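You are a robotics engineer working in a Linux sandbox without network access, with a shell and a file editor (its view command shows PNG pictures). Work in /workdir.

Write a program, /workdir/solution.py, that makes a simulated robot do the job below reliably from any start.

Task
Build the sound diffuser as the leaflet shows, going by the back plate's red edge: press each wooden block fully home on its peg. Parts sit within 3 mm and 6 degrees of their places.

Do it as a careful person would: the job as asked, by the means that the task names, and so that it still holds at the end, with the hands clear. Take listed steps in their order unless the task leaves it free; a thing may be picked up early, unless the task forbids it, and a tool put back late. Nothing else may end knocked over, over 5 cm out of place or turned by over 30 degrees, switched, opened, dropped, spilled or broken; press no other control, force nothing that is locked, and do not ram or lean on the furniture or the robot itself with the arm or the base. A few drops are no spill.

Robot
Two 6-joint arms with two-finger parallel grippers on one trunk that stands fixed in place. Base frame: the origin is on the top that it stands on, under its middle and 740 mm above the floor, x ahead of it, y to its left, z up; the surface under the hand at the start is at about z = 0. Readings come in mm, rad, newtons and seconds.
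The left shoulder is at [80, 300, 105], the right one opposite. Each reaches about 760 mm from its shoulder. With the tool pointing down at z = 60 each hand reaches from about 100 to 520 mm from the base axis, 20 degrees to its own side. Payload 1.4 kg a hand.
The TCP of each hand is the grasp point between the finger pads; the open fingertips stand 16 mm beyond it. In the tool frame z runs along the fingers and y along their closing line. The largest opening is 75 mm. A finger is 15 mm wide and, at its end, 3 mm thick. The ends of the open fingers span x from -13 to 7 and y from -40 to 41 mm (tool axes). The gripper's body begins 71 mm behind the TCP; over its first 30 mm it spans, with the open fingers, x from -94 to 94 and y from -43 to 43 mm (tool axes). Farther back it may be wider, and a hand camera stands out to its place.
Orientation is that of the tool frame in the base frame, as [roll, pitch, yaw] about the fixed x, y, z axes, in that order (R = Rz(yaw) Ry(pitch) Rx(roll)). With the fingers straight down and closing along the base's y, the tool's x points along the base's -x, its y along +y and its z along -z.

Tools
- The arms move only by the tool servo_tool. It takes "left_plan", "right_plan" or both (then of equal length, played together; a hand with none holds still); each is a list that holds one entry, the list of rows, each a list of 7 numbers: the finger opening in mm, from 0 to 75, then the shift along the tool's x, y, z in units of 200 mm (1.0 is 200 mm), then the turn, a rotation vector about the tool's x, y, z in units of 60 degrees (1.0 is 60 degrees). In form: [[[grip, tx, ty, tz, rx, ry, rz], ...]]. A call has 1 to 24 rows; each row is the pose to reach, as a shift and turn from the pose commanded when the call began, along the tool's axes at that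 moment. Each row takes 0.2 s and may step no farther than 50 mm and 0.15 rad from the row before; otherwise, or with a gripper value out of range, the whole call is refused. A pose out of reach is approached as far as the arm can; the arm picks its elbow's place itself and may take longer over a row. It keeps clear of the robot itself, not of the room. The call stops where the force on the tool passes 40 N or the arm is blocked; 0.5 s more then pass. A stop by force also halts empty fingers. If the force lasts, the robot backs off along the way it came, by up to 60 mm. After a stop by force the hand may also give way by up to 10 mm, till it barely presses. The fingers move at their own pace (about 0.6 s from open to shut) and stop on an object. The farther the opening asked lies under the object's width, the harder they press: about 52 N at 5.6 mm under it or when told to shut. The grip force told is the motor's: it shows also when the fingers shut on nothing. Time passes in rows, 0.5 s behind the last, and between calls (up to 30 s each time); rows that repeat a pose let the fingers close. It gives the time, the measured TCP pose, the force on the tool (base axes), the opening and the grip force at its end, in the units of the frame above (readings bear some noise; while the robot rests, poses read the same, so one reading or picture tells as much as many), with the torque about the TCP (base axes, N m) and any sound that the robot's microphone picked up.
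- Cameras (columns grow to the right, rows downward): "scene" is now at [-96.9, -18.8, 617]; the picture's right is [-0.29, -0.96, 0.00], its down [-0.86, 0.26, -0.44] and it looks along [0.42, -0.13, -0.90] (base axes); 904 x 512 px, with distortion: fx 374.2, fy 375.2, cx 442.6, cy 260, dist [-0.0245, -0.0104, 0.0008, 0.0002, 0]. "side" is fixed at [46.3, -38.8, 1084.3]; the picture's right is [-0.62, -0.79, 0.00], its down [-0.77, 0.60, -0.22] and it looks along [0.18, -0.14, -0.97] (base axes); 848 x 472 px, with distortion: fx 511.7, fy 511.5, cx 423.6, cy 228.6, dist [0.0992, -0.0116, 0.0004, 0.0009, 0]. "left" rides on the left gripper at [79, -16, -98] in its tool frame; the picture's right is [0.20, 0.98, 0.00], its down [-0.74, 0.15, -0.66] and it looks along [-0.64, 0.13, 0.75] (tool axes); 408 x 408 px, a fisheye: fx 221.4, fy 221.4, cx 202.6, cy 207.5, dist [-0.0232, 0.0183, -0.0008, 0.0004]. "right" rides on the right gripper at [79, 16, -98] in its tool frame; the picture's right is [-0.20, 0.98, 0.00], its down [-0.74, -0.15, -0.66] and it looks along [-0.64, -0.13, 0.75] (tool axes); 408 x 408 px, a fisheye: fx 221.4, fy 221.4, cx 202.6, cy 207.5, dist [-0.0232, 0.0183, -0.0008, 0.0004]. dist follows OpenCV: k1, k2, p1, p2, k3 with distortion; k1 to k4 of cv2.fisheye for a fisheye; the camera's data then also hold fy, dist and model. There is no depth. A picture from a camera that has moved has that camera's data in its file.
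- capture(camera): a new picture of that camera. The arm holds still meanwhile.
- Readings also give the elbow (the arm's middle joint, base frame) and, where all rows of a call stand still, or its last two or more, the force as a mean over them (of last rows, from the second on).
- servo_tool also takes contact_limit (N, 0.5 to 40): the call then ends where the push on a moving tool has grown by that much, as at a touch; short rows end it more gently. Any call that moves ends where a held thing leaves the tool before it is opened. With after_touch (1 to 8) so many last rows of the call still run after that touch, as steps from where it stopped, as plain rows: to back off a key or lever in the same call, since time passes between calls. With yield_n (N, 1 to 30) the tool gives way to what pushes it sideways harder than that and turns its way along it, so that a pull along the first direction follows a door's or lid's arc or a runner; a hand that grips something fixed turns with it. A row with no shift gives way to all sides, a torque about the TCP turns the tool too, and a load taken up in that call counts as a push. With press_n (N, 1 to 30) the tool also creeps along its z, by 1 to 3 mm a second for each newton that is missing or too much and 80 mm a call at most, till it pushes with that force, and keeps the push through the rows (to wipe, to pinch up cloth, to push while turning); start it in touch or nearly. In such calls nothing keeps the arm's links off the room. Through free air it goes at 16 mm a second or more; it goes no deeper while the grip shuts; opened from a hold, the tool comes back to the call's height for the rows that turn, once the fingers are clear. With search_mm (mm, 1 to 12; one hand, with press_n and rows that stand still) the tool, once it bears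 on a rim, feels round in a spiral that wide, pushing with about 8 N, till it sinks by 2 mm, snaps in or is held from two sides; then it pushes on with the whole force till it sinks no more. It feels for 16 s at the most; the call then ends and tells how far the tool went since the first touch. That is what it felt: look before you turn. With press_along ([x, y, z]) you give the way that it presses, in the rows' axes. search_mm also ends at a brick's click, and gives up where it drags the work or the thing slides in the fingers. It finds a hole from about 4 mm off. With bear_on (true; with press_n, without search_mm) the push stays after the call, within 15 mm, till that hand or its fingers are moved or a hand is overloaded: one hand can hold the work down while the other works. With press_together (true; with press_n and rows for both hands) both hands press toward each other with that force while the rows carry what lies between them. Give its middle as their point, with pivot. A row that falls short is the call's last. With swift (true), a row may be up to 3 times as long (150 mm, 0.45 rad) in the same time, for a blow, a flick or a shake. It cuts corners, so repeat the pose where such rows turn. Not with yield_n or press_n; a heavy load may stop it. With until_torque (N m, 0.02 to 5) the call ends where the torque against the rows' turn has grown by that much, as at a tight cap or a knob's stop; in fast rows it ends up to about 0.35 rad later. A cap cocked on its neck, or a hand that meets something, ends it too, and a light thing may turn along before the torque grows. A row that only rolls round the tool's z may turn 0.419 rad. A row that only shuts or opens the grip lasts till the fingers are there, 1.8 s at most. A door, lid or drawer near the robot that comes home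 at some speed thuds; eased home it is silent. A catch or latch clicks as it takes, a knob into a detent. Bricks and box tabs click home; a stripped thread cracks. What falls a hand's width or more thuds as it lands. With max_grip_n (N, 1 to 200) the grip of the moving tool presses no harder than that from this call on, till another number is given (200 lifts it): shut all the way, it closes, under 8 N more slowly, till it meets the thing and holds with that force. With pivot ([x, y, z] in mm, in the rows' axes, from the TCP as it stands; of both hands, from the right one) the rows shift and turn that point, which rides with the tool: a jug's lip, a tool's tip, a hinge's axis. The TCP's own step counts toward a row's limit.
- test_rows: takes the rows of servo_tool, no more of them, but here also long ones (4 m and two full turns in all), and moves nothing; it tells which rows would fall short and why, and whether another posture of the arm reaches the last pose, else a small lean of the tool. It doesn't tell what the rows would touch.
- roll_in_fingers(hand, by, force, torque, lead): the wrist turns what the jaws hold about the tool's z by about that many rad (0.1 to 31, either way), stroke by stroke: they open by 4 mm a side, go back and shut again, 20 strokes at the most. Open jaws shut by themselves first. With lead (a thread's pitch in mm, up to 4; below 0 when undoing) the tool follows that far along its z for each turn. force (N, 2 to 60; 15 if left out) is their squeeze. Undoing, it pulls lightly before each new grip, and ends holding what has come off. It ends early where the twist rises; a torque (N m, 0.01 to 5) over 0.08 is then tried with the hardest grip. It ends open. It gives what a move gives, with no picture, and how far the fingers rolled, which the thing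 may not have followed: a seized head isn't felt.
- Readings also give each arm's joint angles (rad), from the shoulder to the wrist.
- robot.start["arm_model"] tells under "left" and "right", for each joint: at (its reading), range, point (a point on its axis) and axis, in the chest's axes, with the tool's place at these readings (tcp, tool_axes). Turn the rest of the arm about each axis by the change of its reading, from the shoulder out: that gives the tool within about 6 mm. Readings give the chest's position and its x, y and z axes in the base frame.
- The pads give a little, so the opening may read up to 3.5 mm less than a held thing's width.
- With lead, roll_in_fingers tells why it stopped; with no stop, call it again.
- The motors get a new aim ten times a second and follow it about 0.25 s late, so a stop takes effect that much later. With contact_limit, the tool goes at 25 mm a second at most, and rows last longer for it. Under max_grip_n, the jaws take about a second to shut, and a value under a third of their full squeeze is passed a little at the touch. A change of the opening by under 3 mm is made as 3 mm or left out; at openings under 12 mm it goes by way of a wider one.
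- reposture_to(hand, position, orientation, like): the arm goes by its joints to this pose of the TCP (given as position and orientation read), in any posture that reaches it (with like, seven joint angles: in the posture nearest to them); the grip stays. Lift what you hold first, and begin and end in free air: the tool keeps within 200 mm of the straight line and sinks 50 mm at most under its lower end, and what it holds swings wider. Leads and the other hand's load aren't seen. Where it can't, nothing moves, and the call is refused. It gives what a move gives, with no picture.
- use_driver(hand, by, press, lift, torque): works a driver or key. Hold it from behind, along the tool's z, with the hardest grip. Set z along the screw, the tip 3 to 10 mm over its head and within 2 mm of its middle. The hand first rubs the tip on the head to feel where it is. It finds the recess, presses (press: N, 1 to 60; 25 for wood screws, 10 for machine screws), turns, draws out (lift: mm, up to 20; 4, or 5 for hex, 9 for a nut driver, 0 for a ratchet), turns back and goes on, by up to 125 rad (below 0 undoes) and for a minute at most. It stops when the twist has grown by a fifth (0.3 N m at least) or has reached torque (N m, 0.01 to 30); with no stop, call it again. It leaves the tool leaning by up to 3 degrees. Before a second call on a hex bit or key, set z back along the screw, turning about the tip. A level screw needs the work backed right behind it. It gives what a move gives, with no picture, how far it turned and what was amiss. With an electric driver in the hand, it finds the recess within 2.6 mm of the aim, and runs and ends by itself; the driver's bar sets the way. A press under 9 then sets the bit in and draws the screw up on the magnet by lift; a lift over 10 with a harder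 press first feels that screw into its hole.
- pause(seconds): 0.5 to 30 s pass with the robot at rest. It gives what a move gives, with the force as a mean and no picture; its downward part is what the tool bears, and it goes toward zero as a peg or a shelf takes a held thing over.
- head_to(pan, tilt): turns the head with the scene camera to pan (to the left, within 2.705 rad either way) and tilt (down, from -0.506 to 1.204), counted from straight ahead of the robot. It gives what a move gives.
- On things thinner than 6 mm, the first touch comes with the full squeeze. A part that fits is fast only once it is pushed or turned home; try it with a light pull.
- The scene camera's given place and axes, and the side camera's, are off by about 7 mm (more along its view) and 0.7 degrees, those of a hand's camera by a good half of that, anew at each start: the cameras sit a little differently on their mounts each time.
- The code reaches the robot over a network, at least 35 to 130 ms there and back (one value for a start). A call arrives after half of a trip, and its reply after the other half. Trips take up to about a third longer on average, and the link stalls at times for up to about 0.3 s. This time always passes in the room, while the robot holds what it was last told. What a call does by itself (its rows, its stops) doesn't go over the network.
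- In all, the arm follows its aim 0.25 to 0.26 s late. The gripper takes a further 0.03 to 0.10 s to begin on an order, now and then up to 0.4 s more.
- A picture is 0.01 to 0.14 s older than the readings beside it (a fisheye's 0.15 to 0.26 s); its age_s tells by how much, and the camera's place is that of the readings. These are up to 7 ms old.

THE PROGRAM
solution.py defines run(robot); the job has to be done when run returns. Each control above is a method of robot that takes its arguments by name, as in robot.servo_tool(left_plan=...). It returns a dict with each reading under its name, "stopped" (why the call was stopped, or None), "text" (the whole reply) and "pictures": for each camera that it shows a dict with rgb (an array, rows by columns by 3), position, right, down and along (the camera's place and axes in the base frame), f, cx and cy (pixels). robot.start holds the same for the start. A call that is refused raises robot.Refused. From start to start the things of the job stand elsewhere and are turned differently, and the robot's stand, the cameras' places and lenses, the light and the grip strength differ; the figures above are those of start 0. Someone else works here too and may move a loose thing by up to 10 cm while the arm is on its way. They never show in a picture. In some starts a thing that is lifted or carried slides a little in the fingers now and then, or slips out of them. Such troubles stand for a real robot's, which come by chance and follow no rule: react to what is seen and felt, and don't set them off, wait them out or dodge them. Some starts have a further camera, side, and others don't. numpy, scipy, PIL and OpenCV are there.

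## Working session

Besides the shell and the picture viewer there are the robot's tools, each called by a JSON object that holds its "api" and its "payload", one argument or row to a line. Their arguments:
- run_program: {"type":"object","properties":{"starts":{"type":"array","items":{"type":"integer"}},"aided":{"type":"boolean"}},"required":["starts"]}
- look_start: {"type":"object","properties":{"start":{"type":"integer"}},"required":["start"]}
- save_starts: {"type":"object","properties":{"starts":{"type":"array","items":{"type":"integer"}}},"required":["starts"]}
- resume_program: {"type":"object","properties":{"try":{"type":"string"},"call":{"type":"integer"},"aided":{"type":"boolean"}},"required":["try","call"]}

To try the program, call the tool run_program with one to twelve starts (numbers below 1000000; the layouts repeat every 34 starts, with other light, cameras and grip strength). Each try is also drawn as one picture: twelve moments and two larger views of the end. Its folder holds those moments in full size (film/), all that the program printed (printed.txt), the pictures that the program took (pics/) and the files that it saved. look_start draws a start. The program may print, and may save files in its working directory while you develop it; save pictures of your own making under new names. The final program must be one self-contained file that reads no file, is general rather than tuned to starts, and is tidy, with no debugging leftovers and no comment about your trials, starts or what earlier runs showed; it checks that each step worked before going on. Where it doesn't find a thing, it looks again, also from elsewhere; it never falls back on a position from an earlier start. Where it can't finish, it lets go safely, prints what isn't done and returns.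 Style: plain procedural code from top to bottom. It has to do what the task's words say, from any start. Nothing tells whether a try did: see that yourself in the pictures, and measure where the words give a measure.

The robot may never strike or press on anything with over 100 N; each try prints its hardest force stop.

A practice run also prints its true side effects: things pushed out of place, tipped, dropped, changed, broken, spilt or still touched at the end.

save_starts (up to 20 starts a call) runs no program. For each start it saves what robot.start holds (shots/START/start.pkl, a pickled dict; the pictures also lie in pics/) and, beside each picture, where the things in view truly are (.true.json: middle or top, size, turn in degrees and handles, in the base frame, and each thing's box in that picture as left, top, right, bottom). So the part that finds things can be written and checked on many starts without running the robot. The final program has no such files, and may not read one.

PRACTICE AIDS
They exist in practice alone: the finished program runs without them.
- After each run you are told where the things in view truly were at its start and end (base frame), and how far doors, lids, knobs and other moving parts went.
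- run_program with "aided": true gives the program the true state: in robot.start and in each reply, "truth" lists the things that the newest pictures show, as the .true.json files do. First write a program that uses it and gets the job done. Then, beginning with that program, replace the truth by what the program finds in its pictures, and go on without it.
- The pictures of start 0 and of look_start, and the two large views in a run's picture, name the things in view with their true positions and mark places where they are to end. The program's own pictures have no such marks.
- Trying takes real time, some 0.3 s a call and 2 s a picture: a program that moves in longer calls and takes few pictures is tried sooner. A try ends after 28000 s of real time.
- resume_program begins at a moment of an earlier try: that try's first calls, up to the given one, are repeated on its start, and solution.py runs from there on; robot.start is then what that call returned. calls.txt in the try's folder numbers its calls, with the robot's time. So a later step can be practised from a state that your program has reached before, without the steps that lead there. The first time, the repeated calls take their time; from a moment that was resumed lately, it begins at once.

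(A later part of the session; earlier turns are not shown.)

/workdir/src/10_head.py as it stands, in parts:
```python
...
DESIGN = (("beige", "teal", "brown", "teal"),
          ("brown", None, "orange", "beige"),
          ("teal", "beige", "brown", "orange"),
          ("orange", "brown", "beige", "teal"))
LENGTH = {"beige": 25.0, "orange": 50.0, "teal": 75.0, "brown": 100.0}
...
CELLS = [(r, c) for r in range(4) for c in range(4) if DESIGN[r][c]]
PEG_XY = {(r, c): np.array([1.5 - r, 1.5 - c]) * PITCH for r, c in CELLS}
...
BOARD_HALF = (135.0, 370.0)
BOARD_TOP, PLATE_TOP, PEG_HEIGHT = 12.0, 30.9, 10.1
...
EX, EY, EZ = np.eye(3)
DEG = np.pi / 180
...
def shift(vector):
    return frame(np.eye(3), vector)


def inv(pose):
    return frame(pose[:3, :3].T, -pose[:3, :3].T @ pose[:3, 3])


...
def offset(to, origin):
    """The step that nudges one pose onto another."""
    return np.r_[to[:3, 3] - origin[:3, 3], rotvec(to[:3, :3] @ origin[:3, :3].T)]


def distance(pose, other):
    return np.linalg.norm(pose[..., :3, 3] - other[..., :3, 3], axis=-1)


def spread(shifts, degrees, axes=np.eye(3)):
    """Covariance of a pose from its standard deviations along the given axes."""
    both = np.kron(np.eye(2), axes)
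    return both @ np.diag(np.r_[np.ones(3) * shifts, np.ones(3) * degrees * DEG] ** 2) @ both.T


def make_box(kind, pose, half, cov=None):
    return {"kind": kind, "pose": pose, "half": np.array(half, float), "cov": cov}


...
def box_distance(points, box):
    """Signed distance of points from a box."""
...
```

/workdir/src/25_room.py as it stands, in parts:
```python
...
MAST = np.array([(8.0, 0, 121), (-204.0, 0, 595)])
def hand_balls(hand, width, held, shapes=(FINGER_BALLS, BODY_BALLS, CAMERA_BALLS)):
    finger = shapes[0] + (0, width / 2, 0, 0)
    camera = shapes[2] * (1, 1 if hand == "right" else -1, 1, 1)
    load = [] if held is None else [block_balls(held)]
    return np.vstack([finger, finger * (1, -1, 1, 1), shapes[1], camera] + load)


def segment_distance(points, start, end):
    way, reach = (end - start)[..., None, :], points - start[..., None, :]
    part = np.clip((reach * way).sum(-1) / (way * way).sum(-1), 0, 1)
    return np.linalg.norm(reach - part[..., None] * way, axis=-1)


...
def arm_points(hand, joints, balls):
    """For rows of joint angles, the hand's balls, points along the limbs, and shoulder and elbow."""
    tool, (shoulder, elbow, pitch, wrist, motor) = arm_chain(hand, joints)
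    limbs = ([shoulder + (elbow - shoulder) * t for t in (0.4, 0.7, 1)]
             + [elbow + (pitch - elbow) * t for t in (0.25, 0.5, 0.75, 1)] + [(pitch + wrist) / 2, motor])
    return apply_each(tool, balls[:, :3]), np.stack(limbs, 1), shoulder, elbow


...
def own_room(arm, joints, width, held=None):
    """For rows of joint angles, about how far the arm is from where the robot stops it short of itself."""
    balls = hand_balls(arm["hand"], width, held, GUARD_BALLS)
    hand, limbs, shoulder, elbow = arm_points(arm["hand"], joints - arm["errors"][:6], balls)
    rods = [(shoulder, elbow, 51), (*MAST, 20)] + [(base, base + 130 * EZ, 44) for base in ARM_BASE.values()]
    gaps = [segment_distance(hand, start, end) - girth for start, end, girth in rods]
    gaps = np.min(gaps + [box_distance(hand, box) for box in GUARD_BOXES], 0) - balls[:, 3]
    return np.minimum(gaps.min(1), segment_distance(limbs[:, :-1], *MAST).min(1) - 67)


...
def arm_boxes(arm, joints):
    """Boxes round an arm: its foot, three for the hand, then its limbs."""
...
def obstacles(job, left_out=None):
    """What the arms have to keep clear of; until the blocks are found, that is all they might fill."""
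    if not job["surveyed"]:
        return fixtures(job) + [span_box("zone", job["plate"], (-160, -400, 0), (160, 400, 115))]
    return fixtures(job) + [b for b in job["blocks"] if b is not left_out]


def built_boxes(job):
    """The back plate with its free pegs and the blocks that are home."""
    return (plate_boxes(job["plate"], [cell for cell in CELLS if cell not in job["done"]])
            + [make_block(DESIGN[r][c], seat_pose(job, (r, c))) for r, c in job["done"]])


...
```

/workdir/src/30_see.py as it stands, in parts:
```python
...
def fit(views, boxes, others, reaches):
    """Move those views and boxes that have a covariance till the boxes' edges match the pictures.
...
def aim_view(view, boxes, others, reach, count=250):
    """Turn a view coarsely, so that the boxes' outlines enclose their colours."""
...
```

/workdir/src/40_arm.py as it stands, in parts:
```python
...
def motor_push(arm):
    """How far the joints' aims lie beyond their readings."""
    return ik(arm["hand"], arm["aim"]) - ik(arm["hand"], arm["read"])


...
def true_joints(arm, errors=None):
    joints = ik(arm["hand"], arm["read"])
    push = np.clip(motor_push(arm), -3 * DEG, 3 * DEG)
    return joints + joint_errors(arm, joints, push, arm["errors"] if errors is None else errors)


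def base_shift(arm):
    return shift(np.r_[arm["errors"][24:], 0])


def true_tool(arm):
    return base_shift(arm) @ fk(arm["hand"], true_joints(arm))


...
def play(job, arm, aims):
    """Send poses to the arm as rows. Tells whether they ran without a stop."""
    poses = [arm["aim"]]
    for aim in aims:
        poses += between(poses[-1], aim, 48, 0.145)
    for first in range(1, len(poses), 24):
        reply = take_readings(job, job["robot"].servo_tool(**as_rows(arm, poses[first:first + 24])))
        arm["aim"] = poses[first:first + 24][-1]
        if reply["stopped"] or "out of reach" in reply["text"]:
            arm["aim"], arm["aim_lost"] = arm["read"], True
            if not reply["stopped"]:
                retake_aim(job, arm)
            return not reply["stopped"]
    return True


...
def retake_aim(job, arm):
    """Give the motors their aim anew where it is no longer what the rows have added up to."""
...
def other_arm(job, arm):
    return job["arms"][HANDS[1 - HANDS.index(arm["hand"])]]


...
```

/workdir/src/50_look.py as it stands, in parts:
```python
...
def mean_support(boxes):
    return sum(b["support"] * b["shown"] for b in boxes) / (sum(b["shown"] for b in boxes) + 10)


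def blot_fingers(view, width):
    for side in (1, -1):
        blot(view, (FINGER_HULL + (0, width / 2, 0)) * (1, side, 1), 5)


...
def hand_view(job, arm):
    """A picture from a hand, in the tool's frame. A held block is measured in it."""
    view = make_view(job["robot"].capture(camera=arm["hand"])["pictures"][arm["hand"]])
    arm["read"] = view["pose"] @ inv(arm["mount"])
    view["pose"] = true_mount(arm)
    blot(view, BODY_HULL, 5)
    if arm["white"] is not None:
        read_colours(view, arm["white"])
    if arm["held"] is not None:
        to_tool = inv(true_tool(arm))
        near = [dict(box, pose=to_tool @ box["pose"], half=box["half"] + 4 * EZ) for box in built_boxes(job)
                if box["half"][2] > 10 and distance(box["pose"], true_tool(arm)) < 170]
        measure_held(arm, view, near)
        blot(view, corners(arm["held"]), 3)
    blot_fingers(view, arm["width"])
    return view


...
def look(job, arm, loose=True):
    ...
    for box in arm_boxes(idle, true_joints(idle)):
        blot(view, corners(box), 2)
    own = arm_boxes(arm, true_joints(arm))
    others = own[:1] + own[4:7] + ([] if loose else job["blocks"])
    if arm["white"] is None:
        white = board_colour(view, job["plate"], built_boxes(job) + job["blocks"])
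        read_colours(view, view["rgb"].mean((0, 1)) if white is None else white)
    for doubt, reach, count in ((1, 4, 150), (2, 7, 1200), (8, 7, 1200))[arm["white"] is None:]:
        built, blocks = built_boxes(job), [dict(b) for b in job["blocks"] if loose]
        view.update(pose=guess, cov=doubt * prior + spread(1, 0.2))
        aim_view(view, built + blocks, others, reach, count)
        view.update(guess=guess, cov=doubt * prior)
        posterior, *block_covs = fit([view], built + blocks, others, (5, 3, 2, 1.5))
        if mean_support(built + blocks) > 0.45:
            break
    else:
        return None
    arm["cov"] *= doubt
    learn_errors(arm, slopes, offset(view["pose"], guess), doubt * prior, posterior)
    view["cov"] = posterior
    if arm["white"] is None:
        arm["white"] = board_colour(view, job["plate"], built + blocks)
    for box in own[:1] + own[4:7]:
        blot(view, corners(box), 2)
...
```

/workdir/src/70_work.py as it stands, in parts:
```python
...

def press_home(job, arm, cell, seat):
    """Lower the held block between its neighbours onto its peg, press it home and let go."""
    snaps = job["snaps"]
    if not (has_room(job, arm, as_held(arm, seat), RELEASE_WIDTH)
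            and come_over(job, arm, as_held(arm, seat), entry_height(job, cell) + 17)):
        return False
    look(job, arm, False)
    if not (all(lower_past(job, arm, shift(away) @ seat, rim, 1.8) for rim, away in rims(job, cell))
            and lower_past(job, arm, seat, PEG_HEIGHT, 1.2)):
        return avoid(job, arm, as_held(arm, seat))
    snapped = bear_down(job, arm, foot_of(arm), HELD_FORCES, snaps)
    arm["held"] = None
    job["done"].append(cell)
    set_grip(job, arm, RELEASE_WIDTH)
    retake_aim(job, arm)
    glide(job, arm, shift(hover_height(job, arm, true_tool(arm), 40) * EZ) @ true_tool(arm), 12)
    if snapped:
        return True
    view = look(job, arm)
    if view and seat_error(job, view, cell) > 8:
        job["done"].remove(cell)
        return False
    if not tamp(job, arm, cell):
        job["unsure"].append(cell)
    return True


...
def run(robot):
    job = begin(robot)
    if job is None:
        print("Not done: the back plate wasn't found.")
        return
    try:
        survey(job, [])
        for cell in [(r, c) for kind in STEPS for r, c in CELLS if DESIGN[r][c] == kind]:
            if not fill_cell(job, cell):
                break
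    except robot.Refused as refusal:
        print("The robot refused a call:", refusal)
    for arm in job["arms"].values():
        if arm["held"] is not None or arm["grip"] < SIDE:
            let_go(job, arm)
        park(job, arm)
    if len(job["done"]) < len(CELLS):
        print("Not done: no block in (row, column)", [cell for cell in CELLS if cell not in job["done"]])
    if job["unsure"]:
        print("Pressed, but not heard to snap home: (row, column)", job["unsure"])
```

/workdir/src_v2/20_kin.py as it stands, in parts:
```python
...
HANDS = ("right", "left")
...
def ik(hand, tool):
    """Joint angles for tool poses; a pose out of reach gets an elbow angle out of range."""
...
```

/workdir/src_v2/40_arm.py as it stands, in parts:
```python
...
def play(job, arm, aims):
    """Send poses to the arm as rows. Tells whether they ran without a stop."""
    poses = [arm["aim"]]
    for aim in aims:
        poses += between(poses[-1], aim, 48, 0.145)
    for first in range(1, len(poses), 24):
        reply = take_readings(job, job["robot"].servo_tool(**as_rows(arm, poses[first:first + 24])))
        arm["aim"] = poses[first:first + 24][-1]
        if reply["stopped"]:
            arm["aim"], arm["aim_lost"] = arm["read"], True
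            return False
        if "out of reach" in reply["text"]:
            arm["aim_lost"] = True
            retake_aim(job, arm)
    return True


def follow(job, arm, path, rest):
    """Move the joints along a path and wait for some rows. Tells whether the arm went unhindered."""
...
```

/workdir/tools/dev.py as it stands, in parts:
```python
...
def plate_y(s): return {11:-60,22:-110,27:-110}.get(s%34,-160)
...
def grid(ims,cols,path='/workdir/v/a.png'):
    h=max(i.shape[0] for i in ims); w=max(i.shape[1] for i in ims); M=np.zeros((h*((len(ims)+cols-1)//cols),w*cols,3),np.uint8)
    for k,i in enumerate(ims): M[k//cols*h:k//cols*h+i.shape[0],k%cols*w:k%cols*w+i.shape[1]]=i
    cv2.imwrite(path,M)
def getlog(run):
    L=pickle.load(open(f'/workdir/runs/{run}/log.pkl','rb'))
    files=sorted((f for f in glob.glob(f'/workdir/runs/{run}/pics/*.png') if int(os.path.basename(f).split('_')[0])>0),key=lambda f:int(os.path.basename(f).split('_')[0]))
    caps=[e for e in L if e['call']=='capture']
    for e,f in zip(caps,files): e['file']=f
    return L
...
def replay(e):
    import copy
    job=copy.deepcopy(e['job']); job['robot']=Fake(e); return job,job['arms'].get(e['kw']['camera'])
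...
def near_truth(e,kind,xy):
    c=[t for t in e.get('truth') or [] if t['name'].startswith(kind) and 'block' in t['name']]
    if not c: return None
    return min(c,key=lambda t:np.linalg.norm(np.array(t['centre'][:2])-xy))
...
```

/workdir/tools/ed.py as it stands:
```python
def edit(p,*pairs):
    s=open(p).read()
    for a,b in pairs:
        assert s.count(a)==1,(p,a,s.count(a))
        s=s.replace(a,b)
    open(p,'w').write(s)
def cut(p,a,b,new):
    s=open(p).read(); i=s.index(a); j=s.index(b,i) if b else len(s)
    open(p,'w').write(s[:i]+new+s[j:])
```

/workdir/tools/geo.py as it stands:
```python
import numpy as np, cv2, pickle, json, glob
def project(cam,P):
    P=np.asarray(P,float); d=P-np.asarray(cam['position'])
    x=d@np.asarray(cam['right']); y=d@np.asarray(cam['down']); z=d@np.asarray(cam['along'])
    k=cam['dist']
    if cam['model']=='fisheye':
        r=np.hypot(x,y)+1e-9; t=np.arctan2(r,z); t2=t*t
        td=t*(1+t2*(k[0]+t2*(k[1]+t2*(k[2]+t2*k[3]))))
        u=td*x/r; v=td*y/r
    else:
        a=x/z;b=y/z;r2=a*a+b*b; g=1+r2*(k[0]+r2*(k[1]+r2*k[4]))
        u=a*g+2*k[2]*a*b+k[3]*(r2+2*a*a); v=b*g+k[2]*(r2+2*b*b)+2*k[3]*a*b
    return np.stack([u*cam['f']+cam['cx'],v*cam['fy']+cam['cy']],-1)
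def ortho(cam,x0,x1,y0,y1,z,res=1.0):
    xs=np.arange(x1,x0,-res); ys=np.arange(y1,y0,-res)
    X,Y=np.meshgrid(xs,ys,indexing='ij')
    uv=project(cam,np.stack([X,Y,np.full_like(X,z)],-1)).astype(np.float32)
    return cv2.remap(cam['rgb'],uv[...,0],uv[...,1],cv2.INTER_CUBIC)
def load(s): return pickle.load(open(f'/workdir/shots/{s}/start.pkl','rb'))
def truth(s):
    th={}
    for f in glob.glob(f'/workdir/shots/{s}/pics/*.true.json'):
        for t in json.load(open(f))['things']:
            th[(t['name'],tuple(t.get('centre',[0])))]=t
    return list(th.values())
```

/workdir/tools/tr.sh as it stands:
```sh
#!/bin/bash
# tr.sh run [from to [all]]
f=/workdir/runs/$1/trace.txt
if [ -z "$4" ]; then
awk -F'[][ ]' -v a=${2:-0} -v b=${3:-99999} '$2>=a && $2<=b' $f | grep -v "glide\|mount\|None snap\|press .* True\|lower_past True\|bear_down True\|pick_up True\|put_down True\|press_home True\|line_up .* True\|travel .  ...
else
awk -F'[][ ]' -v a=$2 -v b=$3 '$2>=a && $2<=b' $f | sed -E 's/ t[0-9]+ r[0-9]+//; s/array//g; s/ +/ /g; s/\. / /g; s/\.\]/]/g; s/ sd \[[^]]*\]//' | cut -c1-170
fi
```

```bash
cd /workdir && cp -r src src_v3 && python3 - <<'P'
import sys; sys.path.insert(0,'tools')
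from ed import edit,cut
edit('src/25_room.py',
("segment_distance(limbs[:, :-1], *MAST).min(1) - 67)","(segment_distance(limbs, *MAST) - np.r_[np.full(7, 72), 82, 90]).min(1))"))
edit('src/50_look.py',
("""        built, blocks = built_boxes(job), [dict(b) for b in job["blocks"] if loose]
        view.update(pose=guess, cov=doubt * prior + spread(1, 0.2))
        aim_view(view, built + blocks, others, reach, count)
        view.update(guess=guess, cov=doubt * prior)
        posterior, *block_covs = fit([view], built + blocks, others, (5, 3, 2, 1.5))
        if mean_support(built + blocks) > 0.45:
""","""        built, blocks = built_boxes(job), [dict(b) for b in job["blocks"] if loose]
        marks = built + blocks + [board_face(job["plate"])] * loose
        view.update(pose=guess, cov=doubt * prior + spread(1, 0.2))
        aim_view(view, marks, others, reach, count)
        view.update(guess=guess, cov=doubt * prior)
        posterior, *block_covs = fit([view], marks, others, (5, 3, 2, 1.5))
        if mean_support(marks) > 0.45:
"""),
("""def blot_fingers(""",'''def board_face(plate):
    """The board's grey face as a landmark; the plate has a little play on it."""
    return make_box("board", plate @ shift(0.9 * BOARD_TOP * EZ), np.r_[np.array(BOARD_HALF) - 2.2, 0.1 * BOARD_TOP],
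                    spread((2, 2, 1), (0.25, 0.25, 0.4)))


def blot_fingers('''))
P
cat > tools/lookcmp.py <<'P'
import sys,glob; sys.path.insert(0,'tools')
from dev import *
import copy
OLD={}
for f in sorted(glob.glob('/workdir/%s/[0-9]*.py'%sys.argv[1])): exec(compile(open(f).read(),f,'exec'),OLD)
np.set_printoptions(precision=1)
D=[];Z=[]
for run in sys.argv[2:]:
    L=getlog(run)
    for i,e in enumerate(L):
        if e['call']!='capture' or e['kw']['camera']=='scene' or 'look' not in e['stack'] or 'line_up' in e['stack'] or e['stack'][3:4]==['press_home']: continue
        R=[]
        for fn,tt in ((OLD['look'],OLD['true_tool']),(look,true_tool)):
            job,arm=replay(e); v=fn(job,arm); R.append((v,tt(arm),job))
        (a,ta,ja),(b,tb,jb)=R
        if (a is None)!=(b is None) or a is None: print(run,i,e['stack'][3],'old',a is not None,'new',b is not None,offset(tb,ta)[:3]); continue
        d=offset(tb,ta); rel=np.zeros(3); sup=(0,0)
        if ja['blocks']:
            k=np.argmin([distance(x['pose'],ta) for x in ja['blocks']]); rel=(inv(tb)@jb['blocks'][k]['pose'])[:3,3]-(inv(ta)@ja['blocks'][k]['pose'])[:3,3]; sup=(ja['blocks'][k].get('support',0),jb['blocks'][k].get('support',0))
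            if 'pick_up' in e['stack']:
                D.append(np.r_[np.linalg.norm(rel),sup]); t=near_truth(e,ja['blocks'][k]['kind'],ja['blocks'][k]['pose'][:2,3])
                if t: Z.append([np.linalg.norm((j['blocks'][k]['pose'][:3,3]-j['plate'][:3,3]+(294.5,plate_y(int(run.split('start')[1]))-1,0)-t['centre'])) for j in (ja,jb)])
        if np.linalg.norm(d[:3])>5 or 'pick_up' in e['stack'] and (np.linalg.norm(rel)>1.5 or abs(sup[0]-sup[1])>0.2): print(run,i,e['stack'][3],d[:3],d[3:]/DEG,'rel',rel,np.round(sup,2).tolist())
np.set_printoptions(precision=2)
print('rel,supold,supnew',np.percentile(D,[10,50,90],axis=0).T.round(2).tolist(),'abs err old/new',np.percentile(Z,[50,90],axis=0).T.round(2).tolist())
P
(OMP_NUM_THREADS=1 python3 tools/lookcmp.py src_v3 018_start13 018_start19 018_start2 > /tmp/a.txt 2>&1 & OMP_NUM_THREADS=1 python3 tools/lookcmp.py src_v3 018_start14 018_start16 018_start10 >/tmp/b.txt 2>&1; wait); cat /tmp/a.txt /tmp/b.txt
```

```text
018_start13 311 carry_out old False new True [-2.   2.6  0.1]
018_start13 641 carry_out old False new True [-0.7 -1.2 -1.1]
018_start13 643 carry_out old False new True [-1.  -1.3 -0.7]
018_start19 477 carry_out [-39.6  23.7   1.1] [0.1 3.7 4.6] rel [ 23.8 -48.2 -13.6] [0.77, 0.07]
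018_start19 597 carry_out old False new True [ 2.  -0.9  3. ]
018_start19 599 carry_out old False new True [ 1.7 -0.7  2.3]
018_start19 786 carry_out old False new True [-1.7  0.6 -9.4]
018_start19 788 carry_out old False new True [-2.3  0.4 -8.9]
018_start19 796 let_go old False new True [-0.   1.4 -4.6]
018_start19 798 let_go old False new True [-0.1  1.3 -4.3]
018_start19 806 let_go old False new True [-2.1  0.9 -9.2]
018_start19 808 let_go old False new True [-3.9  0.2 -8.3]
018_start2 600 carry_out old False new True [ 0.2 -1.3  1.7]
018_start2 620 carry_out old False new True [-0.4 -0.3  0.4]
018_start2 622 carry_out old False new True [-0.1 -0.3  0.5]
rel,supold,supnew [[0.01, 0.04, 0.15], [0.86, 0.94, 0.98], [0.85, 0.94, 0.98]] abs err old/new [[1.14, 2.08], [1.07, 1.99]]
018_start14 350 carry_out old False new True [ 0.5  1.1 -0.8]
018_start14 558 carry_out old False new True [ 0.2 -0.5 -1.6]
018_start14 560 carry_out old False new True [ 0.5 -0.8 -0.1]
018_start16 652 carry_out old False new True [ 0.8 -0.3  1.5]
018_start16 654 carry_out old False new True [ 1.  -0.2  1.6]
rel,supold,supnew [[0.01, 0.04, 0.12], [0.87, 0.94, 0.98], [0.87, 0.94, 0.98]] abs err old/new [[1.05, 1.65], [0.97, 1.54]]
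```

```bash
cd /workdir && tools/tr.sh 018_start16 526 548 all | cut -c1-150; tools/tr.sh 018_start16 172 182 all| cut -c1-150; tools/tr.sh 018_start19 345 360 all| cut -c1-150; python3 - <<'P'
import sys; sys.path.insert(0,'tools')
from dev import *
L=getlog('018_start16'); print(L[179]['text'][:400]); print(ik('right',L[179]['job']['arms']['right']['aim'])/DEG)
L=getlog('018_start18'); print([l for l in L[528]['text'].split('\n') if 'reach' in l]);print(ik('left',L[528]['job']['arms']['left']['aim'])/DEG)
P
```

```text
[526] glide True off [ 0 0.2 -1.1 0.1 0.3 0.1] push [ 0.1 0.8 -1.2 0.8 -0.1 0.2] F [-2 -3 -3]
[526] press_home True
[526] PLAN (2, 2) brown [269 2 33] z [-1 0.1 0 ] sock 1.2 left cost 1.5 lean 40 -> (([257., 66., 62]), ([0., 0., 1])) lean 50
[527] travel r True [ 101 -559 200] off [-1.5 -1.2 0 -0.3 0 -0.3]
[530] travel l True [264 2 150] off [-3.8 -2.4 2.4 -0.3 1.3 -0 ]
[532] look l miss [ 1 -0.7 -0.1 -0.6 0.3 0.7] sup 0.82/1 
[533] glide True off [-0 -7 7.7 -1.9 0.1 0.8] push [ 0 0.8 2.4 -2.4 1.9 1.8] F [ 1 -0 2]
[534] look l miss [ 1.4 -0.6 -0 0.3 -0.1 0.1] sup 0.74/1 
[535] glide True off [ 7.3 -15.5 33.1 -2.9 -5.9 -0.7] push [ 1.1 2.8 4 -1 -2.5 0.7] F [-1 -1 10]
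[536] glide True off [ 19.4 -13.8 33.5 -4.5 -6.4 1.7] push [ 1 3.7 3.7 2.8 -6 -0.7] F [-2 2 13]
[537] glide True off [-10.9 1.6 -6.6 1 3.1 -0.3] push [ 0.2 0.9 2.1 -0.6 0.5 0.4] F [1 0 2]
[537] avoid False
[537] pick_up False
[539] glide True off [2.2 2.2 4.3 0.6 0.6 0.1] push [-0.2 -1.3 0.7 0 0.8 0.1] F [ 1 1 -3]
[539] let_go None
[540] glide True off [-0.6 0.8 7.4 -0.2 -0 0 ] push [-0.2 0.9 0.7 1 0.8 0.1] F [-1 5 -3]
[541] travel l True [317 402 200] off [-1.9 -5.1 -2.7 -1.5 0.8 -0.3]
[542] found 2 in 1 least 0.52
[543] travel l True [ 188 -160 191] off [-3.5 -7 13.6 -2.7 1.2 -0.3]
[544] look l miss [-1.7 0.8 -0.7 0.1 -0.1 -0.1] sup 0.79/1 
[544] found 2 in 2 least 0.86
[545] travel l True [316 402 200] off [-4.1 -1.9 -5.7 -0.7 1.6 0.3]
[547] travel r True [ 348 -356 175] off [ 0.6 -1.3 0.8 -0.3 -0.1 0 ]
[548] look r miss [-0.4 0.2 0.2 0.5 -0.2 -0.3] sup 0.82/1 
[548] found 2 in 3 least 0.95
[172] glide True off [-1.3 -0.1 -1.4 0.1 -0.2 0 ] push [ 0.1 -0.2 0.5 -1 0.5 -0.4] F [2 1 3]
[172] lower_past True
[173] glide True off [-0.6 0.2 -2 -0.1 0.7 0.1] push [ 0.2 0.5 0.7 -1.1 0.3 -0.4] F [0 0 1]
[174] look r miss [ 0.3 0.3 0.6 -0 0.1 0.2] sup 0.85/1 held [ 9.9 0 21.7] 0.83
[174] line_up 30 True [ 0.9 -0.4 1.1 0.1 -0.9 -0.2]
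[175] glide True off [-0.9 0.4 -1.6 -0.2 0.2 0.2] push [ 0.2 -0.6 0.7 -1.1 -0.6 0.4] F [2 0 2]
[175] lower_past True
[176] glide True off [ 0.3 -0.5 -2.2 -0.3 0.4 -0.1] push [-0.3 0.4 -1.2 -0.9 -0.5 0.5] F [-2 -1 -4]
[177] look r miss [ 0.4 0.6 1.4 0.1 -0.1 -0 ] sup 0.83/1 held [ 9.9 0 21.7] 0.82
[177] line_up 15 True [-0.8 0.7 0.7 0.3 -0.3 0.2]
[178] glide True off [ 0.1 0.8 1.8 0.2 -0.3 -0.1] push [ 0.1 -0.3 0.9 -1.1 0.6 0.3] F [2 1 4]
[178] lower_past True
[179] press 30 False F [2 1 4]
[181] press 5 True F [-0 -2 4]
[181] bear_down False
[345] look r miss [ 0 -0.1 -0.3 -0.2 0.1 0 ] sup 0.86/1 held [11 0.2 37.3] 0.79
[347] look r miss [ 0 -0.3 0.1 -0 0 -0.1] sup 0.84/1 held [11.1 0.2 37.3] 0.84
[349] look r miss [ 0.4 0.3 -0.1 0.1 -0.1 -0 ] sup 0.85/1 held [11.1 0.2 37.3] 0.77
[351] look r miss [-0 -0.4 -0.1 -0.1 0 -0 ] sup 0.85/1 held [11.1 0.2 37.3] 0.84
[353] look r miss [ 0 -0.1 0.4 0.1 0 0.1] sup 0.85/1 held [11.1 0.2 37.4] 0.77
[354] line_up 30 False [-1.3 6.9 1.3 -0.4 -0.2 1.5]
[355] glide True off [ 0.5 -0.2 -2.3 -0 0.4 0.1] push [ 0.7 0.4 -0.8 1.1 -1.9 -0.4] F [-4 -1 -3]
[355] RETRY
[356] glide True off [-0.2 2.9 -1.6 0.1 0.3 0.4] push [ 1.1 -1.8 1.6 -1.4 -1.8 0.4] F [3 0 1]
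[357] look r miss [-0.1 -0.3 -0.2 -0 -0 -0.1] sup 0.85/1 held [11.1 0.2 37.4] 0.81
[359] look r miss [-0.2 0.7 0.1 0.1 0.1 0.1] sup 0.85/1 held [11.1 0.2 37.4] 0.77
right hand would fall short: row 3, 4, 5 (row 3: the arm would meet the robot's body; short by 12.0 mm and 0.052 rad; no clear posture reaches the last pose from here; it does with the tool turned by [-0.262, -0.017, -0.052] rad about the base axes)
[ 26.78 -33.71 140.21  39.92 -11.79  21.64]
[]
[-34.19  -2.83 136.85 -22.2  -23.6    9.23]
```

```bash
cd /workdir && cat > tools/near.py <<'P'
import sys; sys.path.insert(0,'tools')
from dev import *
np.set_printoptions(precision=0)
L=getlog(sys.argv[1]); h=sys.argv[2]
for i in map(int,sys.argv[3:]):
    e=L[i]; job=L[i+1]['job']; arm=job['arms'][h]; q=true_joints(arm); T=true_tool(arm)
    print(i,e['stack'][1:4],'q',q/DEG,'tcp',T[:3,3],'z',T[:3,2]*10,'y',T[:3,1]*10,'own',own_room(arm,q[None],arm['width']),'F',arm['force'],[l for l in e['text'].split('\n') if 'leant' in l or 'reach' in l])
    balls=hand_balls(h,arm['width'],arm['held']); hand,limbs,_,_=arm_points(h,q[None],balls); m=base_shift(arm)[:3,3]; idle=other_arm(job,arm)
    for b in obstacles(job)+arm_boxes(idle,true_joints(idle)):
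        a=(box_distance(hand[0]+m,b)-balls[:,3]); l=box_distance(limbs[0]+m,b)-42
        if min(a.min(),l.min())<18: print('   ',b['kind'],b['pose'][:3,3],a.min().round(1),balls[a.argmin()],l.min().round())
    known=job['blocks']+built_boxes(job)
    print('    unknown',[(t['name'][:6],t['centre']) for t in e.get('truth') or [] if 'block' in t['name'] and min(np.linalg.norm(b['pose'][:3,3]-t['centre']) for b in known)>6])
P
python3 tools/near.py 018_start16 left 530 533 535 536 537;  python3 tools/near.py 018_start19 right 342 344 346 350 354 356; tools/tr.sh 018_start19 336 346 all | cut -c1-150; python3 - <<'P'
import sys; sys.path.insert(0,'tools')
from dev import *
L=getlog('018_start16'); M=getlog('018_start19')
ims=[cv2.imread(e['file']) for e in (L[532],L[534],M[351])]
grid(ims,3)
P
```

```text
530 ['follow', 'travel', 'come_over'] q [-68.   8.  93.  61.  34. -59.] tcp [260.  -0. 152.] z [ 6. -0. -8.] y [ 1. 10.  0.] own [107.] F [-1.  5. -3.] []
    unknown [('orange', [316.0, -184.0, 55.0]), ('brown ', [271.0, -5.0, 33.0]), ('beige ', [316.0, -229.0, 43.0]), ('teal d', [361.0, -139.0, 68.0]), ('teal d', [271.0, -94.0, 68.0]), ('beige ', [226.0, -184.0, 43.0]), ('brown ', [316.0, -406.0, 33.0]), ('orange', [271.0, -229.0, 55.0]), ('brown ', [361.0, -184.0, 80.0]), ('orange', [226.0, -94.0, 55.0]), ('beige ', [271.0, -139.0, 43.0]), ('beige ', [361.0, -94.0, 43.0]), ('teal d', [226.0, -229.0, 68.0]), ('brown ', [316.0, -94.0, 80.0]), ('teal d', [361.0, -229.0, 68.0])]
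533 ['follow', 'glide', 'pick_up'] q [-68.  10. 109.  41.  35. -60.] tcp [264.  -5.  75.] z [ 6. -0. -8.] y [ 0. 10. -0.] own [78.] F [ 1. -0.  2.] []
    teal [270. -86.  68.] 14.5 [-17. -40. -37.  10.] 107.0
    brown [269.   2.  33.] 5.0 [ 5. 32. 14.  2.] 152.0
    unknown [('orange', [316.0, -184.0, 55.0]), ('brown ', [271.0, -5.0, 33.0]), ('beige ', [316.0, -229.0, 43.0]), ('teal d', [361.0, -139.0, 68.0]), ('teal d', [271.0, -94.0, 68.0]), ('beige ', [226.0, -184.0, 43.0]), ('brown ', [316.0, -406.0, 33.0]), ('orange', [271.0, -229.0, 55.0]), ('brown ', [361.0, -184.0, 80.0]), ('orange', [226.0, -94.0, 55.0]), ('beige ', [271.0, -139.0, 43.0]), ('beige ', [361.0, -94.0, 43.0]), ('teal d', [226.0, -229.0, 68.0]), ('brown ', [316.0, -94.0, 80.0]), ('teal d', [361.0, -229.0, 68.0])]
535 ['follow', 'glide', 'pick_up'] q [-70.   9. 113.  33.  40. -57.] tcp [272. -13.  73.] z [ 7. -1. -7.] y [ 1. 10. -0.] own [80.] F [-1. -1. 10.] []
    orange [224. -86.  56.] 13.9 [  1. -37. -20.   7.] 118.0
    teal [270. -86.  68.] 7.0 [ -2. -40. -37.  10.] 103.0
    brown [270.   2.  33.] 1.8 [ 5. 32. 14.  2.] 145.0
    unknown [('orange', [316.0, -184.0, 55.0]), ('brown ', [271.0, -5.0, 33.0]), ('beige ', [316.0, -229.0, 43.0]), ('teal d', [361.0, -139.0, 68.0]), ('teal d', [271.0, -94.0, 68.0]), ('beige ', [226.0, -184.0, 43.0]), ('brown ', [316.0, -406.0, 33.0]), ('orange', [271.0, -229.0, 55.0]), ('brown ', [361.0, -184.0, 80.0]), ('orange', [226.0, -94.0, 55.0]), ('beige ', [271.0, -139.0, 43.0]), ('beige ', [361.0, -94.0, 43.0]), ('teal d', [226.0, -229.0, 68.0]), ('brown ', [316.0, -94.0, 80.0]), ('teal d', [361.0, -229.0, 68.0])]
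536 ['follow', 'glide', 'pick_up'] q [-68.   9. 113.  31.  40. -58.] tcp [284. -11.  73.] z [ 7. -1. -7.] y [ 0. 10. -1.] own [93.] F [-2.  2. 13.] []
    teal [270. -86.  68.] 7.5 [ -5. -43. -56.  13.] 100.0
    brown [314. -86.  81.] 14.9 [-31. -40. -37.  10.] 99.0
    brown [270.   2.  33.] 1.3 [ 5. 32. 14.  2.] 144.0
    unknown [('orange', [316.0, -184.0, 55.0]), ('brown ', [271.0, -5.0, 33.0]), ('beige ', [316.0, -229.0, 43.0]), ('teal d', [361.0, -139.0, 68.0]), ('teal d', [271.0, -94.0, 68.0]), ('beige ', [226.0, -184.0, 43.0]), ('brown ', [316.0, -406.0, 33.0]), ('orange', [271.0, -229.0, 55.0]), ('brown ', [361.0, -184.0, 80.0]), ('orange', [226.0, -94.0, 55.0]), ('beige ', [271.0, -139.0, 43.0]), ('beige ', [361.0, -94.0, 43.0]), ('teal d', [226.0, -229.0, 68.0]), ('brown ', [316.0, -94.0, 80.0]), ('teal d', [361.0, -229.0, 68.0])]
537 ['follow', 'glide', 'pick_up'] q [-68.  12. 115.  36.  33. -59.] tcp [254.   4.  33.] z [ 6. -0. -8.] y [ 1. 10.  0.] own [67.] F [1. 0. 2.] []
    board [ 292. -154.    6.] 4.2 [  5. -32.  14.   2.] 151.0
    plate [ 298. -154.   12.] 10.8 [  4. -33.   5.   4.] 140.0
    orange [224. -86.  56.] 15.5 [ -5. -43. -56.  13.] 87.0
    teal [270. -86.  68.] 13.5 [-39. -43. -56.  13.] 72.0
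    brown [270.   2.  33.] 7.7 [  5. -32.  14.   2.] 111.0
    unknown [('orange', [316.0, -184.0, 55.0]), ('brown ', [271.0, -5.0, 33.0]), ('beige ', [316.0, -229.0, 43.0]), ('teal d', [361.0, -139.0, 68.0]), ('teal d', [271.0, -94.0, 68.0]), ('beige ', [226.0, -184.0, 43.0]), ('brown ', [316.0, -406.0, 33.0]), ('orange', [271.0, -229.0, 55.0]), ('brown ', [361.0, -184.0, 80.0]), ('orange', [226.0, -94.0, 55.0]), ('beige ', [271.0, -139.0, 43.0]), ('beige ', [361.0, -94.0, 43.0]), ('teal d', [226.0, -229.0, 68.0]), ('brown ', [316.0, -94.0, 80.0]), ('teal d', [361.0, -229.0, 68.0])]
342 ['follow', 'glide', 'line_up'] q [ 14.  -1. 103.  59.  -6.  14.] tcp [ 381. -252.  137.] z [ 3. -0. -9.] y [ 0. 10. -0.] own [126.] F [3. 1. 1.] []
    beige [ 334. -246.   43.] 8.7 [ 37. -15.  62.   7.] 227.0
    orange [ 334. -200.   56.] 12.4 [37. 17. 62.  7.] 206.0
    unknown [('orange', [317.0, -183.0, 55.0]), ('brown ', [270.0, 27.0, 33.0]), ('beige ', [272.0, -138.0, 43.0]), ('teal d', [188.0, 7.0, 33.0]), ('teal d', [365.0, -235.0, 99.0]), ('beige ', [227.0, -183.0, 43.0]), ('brown ', [270.0, -407.0, 62.0]), ('orange', [272.0, -228.0, 55.0]), ('brown ', [303.0, -474.0, 33.0]), ('orange', [227.0, -93.0, 55.0]), ('beige ', [317.0, -228.0, 43.0]), ('beige ', [362.0, -93.0, 43.0]), ('teal d', [419.0, 63.0, 33.0]), ('brown ', [162.0, 150.0, 33.0]), ('teal d', [362.0, -138.0, 68.0])]
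344 ['follow', 'line_up', 'lower_past'] q [ 14.  -1. 103.  59.  -4.  14.] tcp [ 377. -246.  137.] z [ 3.  0. -9.] y [ 0. 10.  0.] own [124.] F [4. 0. 1.] []
    beige [ 334. -246.   43.] 5.6 [ 37. -15.  62.   7.] 227.0
    orange [ 334. -200.   56.] 3.5 [37. 17. 62.  7.] 206.0
    unknown [('orange', [317.0, -183.0, 55.0]), ('brown ', [270.0, 27.0, 33.0]), ('beige ', [272.0, -138.0, 43.0]), ('teal d', [188.0, 7.0, 33.0]), ('teal d', [361.0, -228.0, 98.0]), ('beige ', [227.0, -183.0, 43.0]), ('brown ', [270.0, -407.0, 62.0]), ('orange', [272.0, -228.0, 55.0]), ('brown ', [303.0, -474.0, 33.0]), ('orange', [227.0, -93.0, 55.0]), ('beige ', [317.0, -228.0, 43.0]), ('beige ', [362.0, -93.0, 43.0]), ('teal d', [419.0, 63.0, 33.0]), ('brown ', [162.0, 150.0, 33.0]), ('teal d', [362.0, -138.0, 68.0])]
346 ['follow', 'line_up', 'lower_past'] q [ 16.  -1. 103.  59.  -6.  14.] tcp [ 377. -241.  137.] z [ 3. -0. -9.] y [-0. 10. -0.] own [125.] F [4. 0. 2.] []
    beige [ 334. -246.   43.] 5.4 [ 37. -15.  62.   7.] 227.0
    orange [ 334. -200.   56.] 1.3 [37. 17. 62.  7.] 204.0
    unknown [('orange', [317.0, -183.0, 55.0]), ('brown ', [270.0, 27.0, 33.0]), ('beige ', [272.0, -138.0, 43.0]), ('teal d', [188.0, 7.0, 33.0]), ('teal d', [361.0, -224.0, 98.0]), ('beige ', [227.0, -183.0, 43.0]), ('brown ', [270.0, -407.0, 62.0]), ('orange', [272.0, -228.0, 55.0]), ('brown ', [303.0, -474.0, 33.0]), ('orange', [227.0, -93.0, 55.0]), ('beige ', [317.0, -228.0, 43.0]), ('beige ', [362.0, -93.0, 43.0]), ('teal d', [419.0, 63.0, 33.0]), ('brown ', [162.0, 150.0, 33.0]), ('teal d', [362.0, -138.0, 68.0])]
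350 ['follow', 'line_up', 'lower_past'] q [ 15.  -1. 103.  59.  -4.  14.] tcp [ 378. -242.  137.] z [ 3.  0. -9.] y [-0. 10.  0.] own [125.] F [4. 0. 2.] []
    beige [ 334. -246.   43.] 5.6 [ 37. -15.  63.   7.] 227.0
    orange [ 334. -200.   56.] 1.8 [37. 17. 62.  7.] 205.0
    unknown [('orange', [317.0, -183.0, 55.0]), ('brown ', [270.0, 27.0, 33.0]), ('beige ', [272.0, -138.0, 43.0]), ('teal d', [188.0, 7.0, 33.0]), ('teal d', [361.0, -225.0, 98.0]), ('beige ', [227.0, -183.0, 43.0]), ('brown ', [270.0, -407.0, 62.0]), ('orange', [272.0, -228.0, 55.0]), ('brown ', [303.0, -474.0, 33.0]), ('orange', [227.0, -93.0, 55.0]), ('beige ', [317.0, -228.0, 43.0]), ('beige ', [362.0, -93.0, 43.0]), ('teal d', [419.0, 63.0, 33.0]), ('brown ', [162.0, 150.0, 33.0]), ('teal d', [362.0, -138.0, 68.0])]
354 ['follow', 'line_up', 'lower_past'] q [ 14.  -1. 103.  59.  -6.  15.] tcp [ 380. -252.  136.] z [ 3. -0. -9.] y [ 0. 10. -0.] own [125.] F [4. 2. 0.] []
    beige [ 380. -246.   36.] 17.4 [37. 17. 62.  7.] 239.0
    beige [ 334. -246.   43.] 7.1 [ 37. -15.  63.   7.] 228.0
    orange [ 334. -200.   56.] 11.9 [37. 17. 62.  7.] 205.0
    unknown [('orange', [317.0, -183.0, 55.0]), ('brown ', [270.0, 27.0, 33.0]), ('beige ', [272.0, -138.0, 43.0]), ('teal d', [188.0, 7.0, 33.0]), ('teal d', [364.0, -235.0, 97.0]), ('beige ', [227.0, -183.0, 43.0]), ('brown ', [270.0, -407.0, 62.0]), ('orange', [272.0, -228.0, 55.0]), ('brown ', [303.0, -474.0, 33.0]), ('orange', [227.0, -93.0, 55.0]), ('beige ', [317.0, -228.0, 43.0]), ('beige ', [362.0, -93.0, 43.0]), ('teal d', [419.0, 63.0, 33.0]), ('brown ', [162.0, 150.0, 33.0]), ('teal d', [362.0, -138.0, 68.0])]
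356 ['follow', 'glide', 'line_up'] q [ 16.  -1. 103.  59.  -6.  15.] tcp [ 378. -242.  136.] z [ 3. -0. -9.] y [-0. 10. -0.] own [126.] F [3. 0. 1.] []
    beige [ 334. -246.   43.] 5.8 [37. 17. 62.  7.] 227.0
    orange [ 334. -200.   56.] 3.7 [37. 17. 62.  7.] 203.0
    unknown [('orange', [317.0, -183.0, 55.0]), ('brown ', [270.0, 27.0, 33.0]), ('beige ', [272.0, -138.0, 43.0]), ('teal d', [188.0, 7.0, 33.0]), ('teal d', [362.0, -226.0, 97.0]), ('beige ', [227.0, -183.0, 43.0]), ('brown ', [270.0, -407.0, 62.0]), ('orange', [272.0, -228.0, 55.0]), ('brown ', [303.0, -474.0, 33.0]), ('orange', [227.0, -93.0, 55.0]), ('beige ', [317.0, -228.0, 43.0]), ('beige ', [362.0, -93.0, 43.0]), ('teal d', [419.0, 63.0, 33.0]), ('brown ', [162.0, 150.0, 33.0]), ('teal d', [362.0, -138.0, 68.0])]
[336] travel r True [ 377 -245 194] off [ 0.1 -6.6 1.4 1.7 0.4 -1.4]
[338] look r miss [-0.4 3.2 2.4 1.4 -0.2 0.4] sup 0.83/1 held [11 0.1 36.9] 0.82
[339] glide True off [ 0.7 0.8 -2.9 0.8 0.7 -0.3] push [ 1.6 -1.6 1.6 -1.5 -2.1 0.6] F [ 4 -0 1]
[340] look r miss [ 0.7 -0.6 0.3 -0 -0.1 -0.1] sup 0.84/1 held [11 0.1 37.1] 0.81
[340] line_up 55 True [-0.6 -1.2 2.6 -0.9 -0.7 0.3]
[341] glide True off [-0.1 2.8 -0.5 0.3 0.1 0.1] push [ 1.3 -1.7 1.7 -1.5 -1.8 0.3] F [ 4 -0 2]
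[341] lower_past True
[342] glide True off [ 2.2 -7 0 0.3 -0.1 -1.6] push [ 0.7 -1.6 1.6 -1.3 -1.8 -0.5] F [3 1 1]
[343] look r miss [0.4 0.3 0.4 0.1 0 0.1] sup 0.86/1 held [11 0.1 37.2] 0.79
[345] look r miss [ 0 -0.1 -0.3 -0.2 0.1 0 ] sup 0.86/1 held [11 0.2 37.3] 0.79
```

View /workdir/v/a.png

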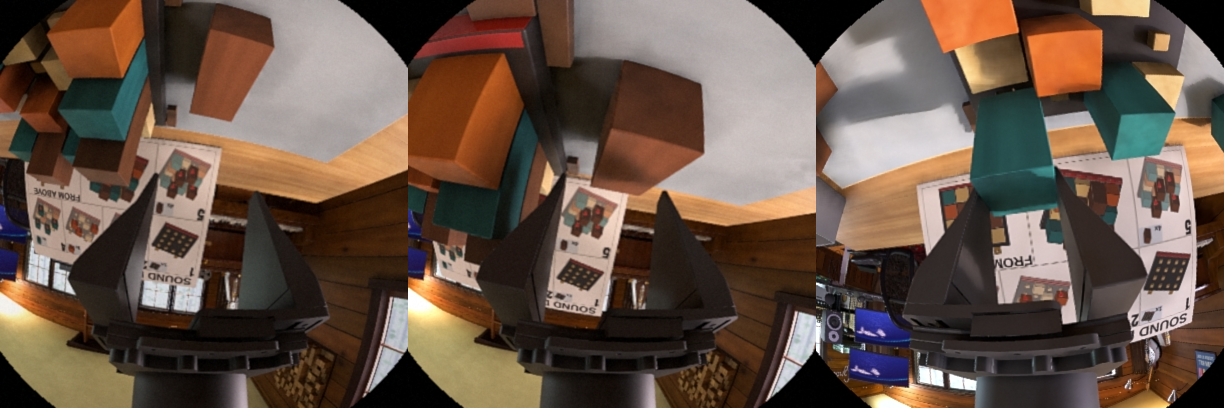

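```bash
cd /workdir && cat > /tmp/t.py <<'P'
import sys; sys.path.insert(0,'tools')
from dev import *
np.set_printoptions(precision=1)
for run in sys.argv[1:]:
    L=getlog(run); seg={h:[[]] for h in HANDS}; marks=[]
    for i,e in enumerate(L[:-1]):
        if e['call']=='servo_tool' and e['stopped']:
            marks.append((i,'right' if 'right_plan' in e['kw'] else 'left'))
            for h in HANDS: seg[h].append([])
        if e['call']=='reposture_to': seg[e['kw']['hand']].append([])
        if e['call']=='servo_tool' and 'travel' in e['stack'] and not e['stopped']:
            h='right' if 'right_plan' in e['kw'] else 'left'; a=L[i+1]['job']['arms'][h]
            seg[h][-1].append((i,np.abs(motor_push(a))/DEG))
    print(run,marks)
    for h in HANDS:
        for s in seg[h]:
            if len(s)>2: print('  ',h,s[0][0],s[-1][0],len(s),np.percentile([p for _,p in s],80,axis=0))
P
python3 /tmp/t.py 018_start16 018_start19 018_start18 018_start12
```

```text
018_start16 [(432, 'right')]
   right 4 29 6 [0.3 1.  1.2 0.7 0.6 0.6]
   right 70 103 4 [0.6 1.1 0.9 0.7 0.6 0.4]
   right 128 290 16 [0.4 0.9 1.3 0.8 0.7 0.5]
   right 310 344 4 [0.3 1.2 1.  0.8 0.6 0.4]
   right 366 425 5 [0.4 1.2 1.1 0.6 0.7 0.7]
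   right 436 502 9 [0.2 1.3 1.2 0.8 0.7 0.4]
   right 527 590 10 [0.4 1.1 1.1 0.8 0.8 0.5]
   right 617 670 9 [0.4 0.7 1.2 0.9 0.8 0.5]
   left 6 388 13 [0.4 0.9 1.1 0.9 1.1 0.7]
   left 438 577 11 [0.7 1.2 1.2 2.1 0.9 1.2]
018_start19 [(274, 'left'), (746, 'right')]
   right 4 49 8 [0.4 0.9 1.2 0.7 0.8 0.5]
   right 58 264 23 [0.5 1.2 1.2 0.9 0.8 0.6]
   right 285 382 13 [1.3 1.2 1.6 1.5 2.  0.6]
   right 391 560 21 [0.5 1.2 1.4 0.9 0.9 0.7]
   right 585 615 6 [0.4 0.9 1.2 1.2 1.2 0.7]
   right 640 678 5 [0.5 1.  0.9 0.6 0.7 0.5]
   right 710 736 3 [0.2 1.1 1.6 1.  0.7 0.5]
   right 751 851 25 [0.4 1.  1.1 0.9 1.1 0.6]
   left 6 267 8 [0.6 0.6 1.  0.8 0.6 0.7]
   left 278 732 30 [0.6 1.  1.4 1.  0.9 0.7]
   left 754 766 4 [0.6 1.9 2.5 0.7 0.6 0.4]
   left 769 834 4 [0.6 1.  1.4 1.  0.6 0.7]
018_start18 [(209, 'right')]
   right 4 202 21 [0.4 1.1 1.2 0.8 0.8 0.7]
   right 214 487 25 [0.3 0.9 1.4 0.9 0.9 0.7]
   right 509 624 14 [0.5 0.8 1.1 1.  1.1 0.9]
   left 6 10 3 [0.5 1.2 1.3 0.7 0.8 0.3]
   left 217 521 17 [0.4 1.2 0.8 0.9 0.8 0.6]
018_start12 []
   right 4 78 13 [0.4 0.9 1.3 0.8 0.8 0.5]
   right 95 465 35 [0.5 1.  1.3 0.8 0.7 0.6]
   right 485 541 8 [0.3 1.  0.9 0.9 0.6 0.6]
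   right 567 627 8 [0.5 1.  1.4 0.9 0.8 0.7]
   left 7 307 8 [0.4 1.1 1.1 1.3 0.7 0.8]
   left 318 612 17 [0.4 0.9 1.1 0.8 1.  0.7]
```

```bash
cd /workdir && python3 - <<'P'
import sys; sys.path.insert(0,'tools')
from ed import edit,cut
edit('src/40_arm.py',
("""        if reply["stopped"] or "out of reach" in reply["text"]:
            arm["aim"], arm["aim_lost"] = arm["read"], True
            if not reply["stopped"]:
                retake_aim(job, arm)
            return not reply["stopped"]
    return True
""","""        if reply["stopped"]:
            for each in job["arms"].values():
                each["aim"], each["aim_lost"] = each["read"], True
            return False
        if "out of reach" in reply["text"]:
            arm["aim"], arm["aim_lost"] = arm["read"], True
            retake_aim(job, arm)
            break
    return True
"""),
('"""Send poses to the arm as rows. Tells whether they ran without a stop."""','"""Send poses to the arm as rows. Tells whether they ran without a stop, which resets the aims of both arms."""'))
edit('src/70_work.py',
("""    except robot.Refused as refusal:
        print("The robot refused a call:", refusal)
""","""    except (robot.Refused, ValueError) as trouble:
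        print("Stopped early:", trouble)
"""))
P
(OMP_NUM_THREADS=1 timeout 560 python3 tools/plantest.py 0 > /tmp/p0.txt 2>&1 &  OMP_NUM_THREADS=1 timeout 560 python3 tools/plantest.py 3 > /tmp/p1.txt 2>&1; wait); python3 tools/plansum.py /tmp/p0.txt /tmp/p1.txt; tools/build.sh spy trace
cat > tools/end.py <<'P'
import sys; sys.path.insert(0,'tools')
from dev import *
# from an aided log: are the last seen true places those of the design
for run in sys.argv[1:]:
    L=getlog(run); y0=plate_y(int(run.split('start')[1])); ok=set()
    for e in L[-120:]:
        for t in e.get('truth') or []:
            for r,c in CELLS:
                if t['name'].startswith(DESIGN[r][c]) and 'block' in t['name'] and np.abs(np.array(t['centre'])-(294.5+PEG_XY[r,c][0],y0-1+PEG_XY[r,c][1],30.5+LENGTH[DESIGN[r][c]]/2)).max()<2.6: ok.add((r,c))
    print(run,len(ok),end='; ')
P
python3 tools/end.py $(ls runs | grep ^018)
```

```text
0 20 3s R<0,0,0,-24>3.7
3 23 5s rs<7,-10,0,-8>5.7
11 27 7s rs<0,0,0,-16>4.2 rl<7,0,0,-24>8.0
15 23 4s rs<0,0,0,-24>4.1 ll<0,0,0,-8>4.3
16 21 2s rl<0,0,0,-24>5.4
34 20 3s R<0,0,0,-24>3.7
/tmp/p0.txt 753 moves
0 21 4s R<0,0,0,-24>3.4
3 23 5s rs<7,0,10,-24>6.8
8 22 4s ls<0,0,10,8>4.8
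9 19 3s R<0,0,10,0>3.9
11 28 8s rs<0,0,0,-16>3.9 rl<7,0,0,-24>7.1
15 24 5s rs<0,0,0,-24>4.4 rl<0,0,0,-8>4.2
16 23 5s rl<0,0,0,-24>5.8
21 22 4s R<0,0,0,16>3.8 rl4.2
26 21 3s rl3.9
27 25 4s rl3.7
34 21 3s R<0,-10,0,-16>4.3
/tmp/p1.txt 750 moves
2004 solution.py
018_start10 15; 018_start12 15; 018_start13 15; 018_start14 15; 018_start16 15; 018_start17 15; 018_start18 15; 018_start19 15; 018_start2 15; 018_start20 15; 
```

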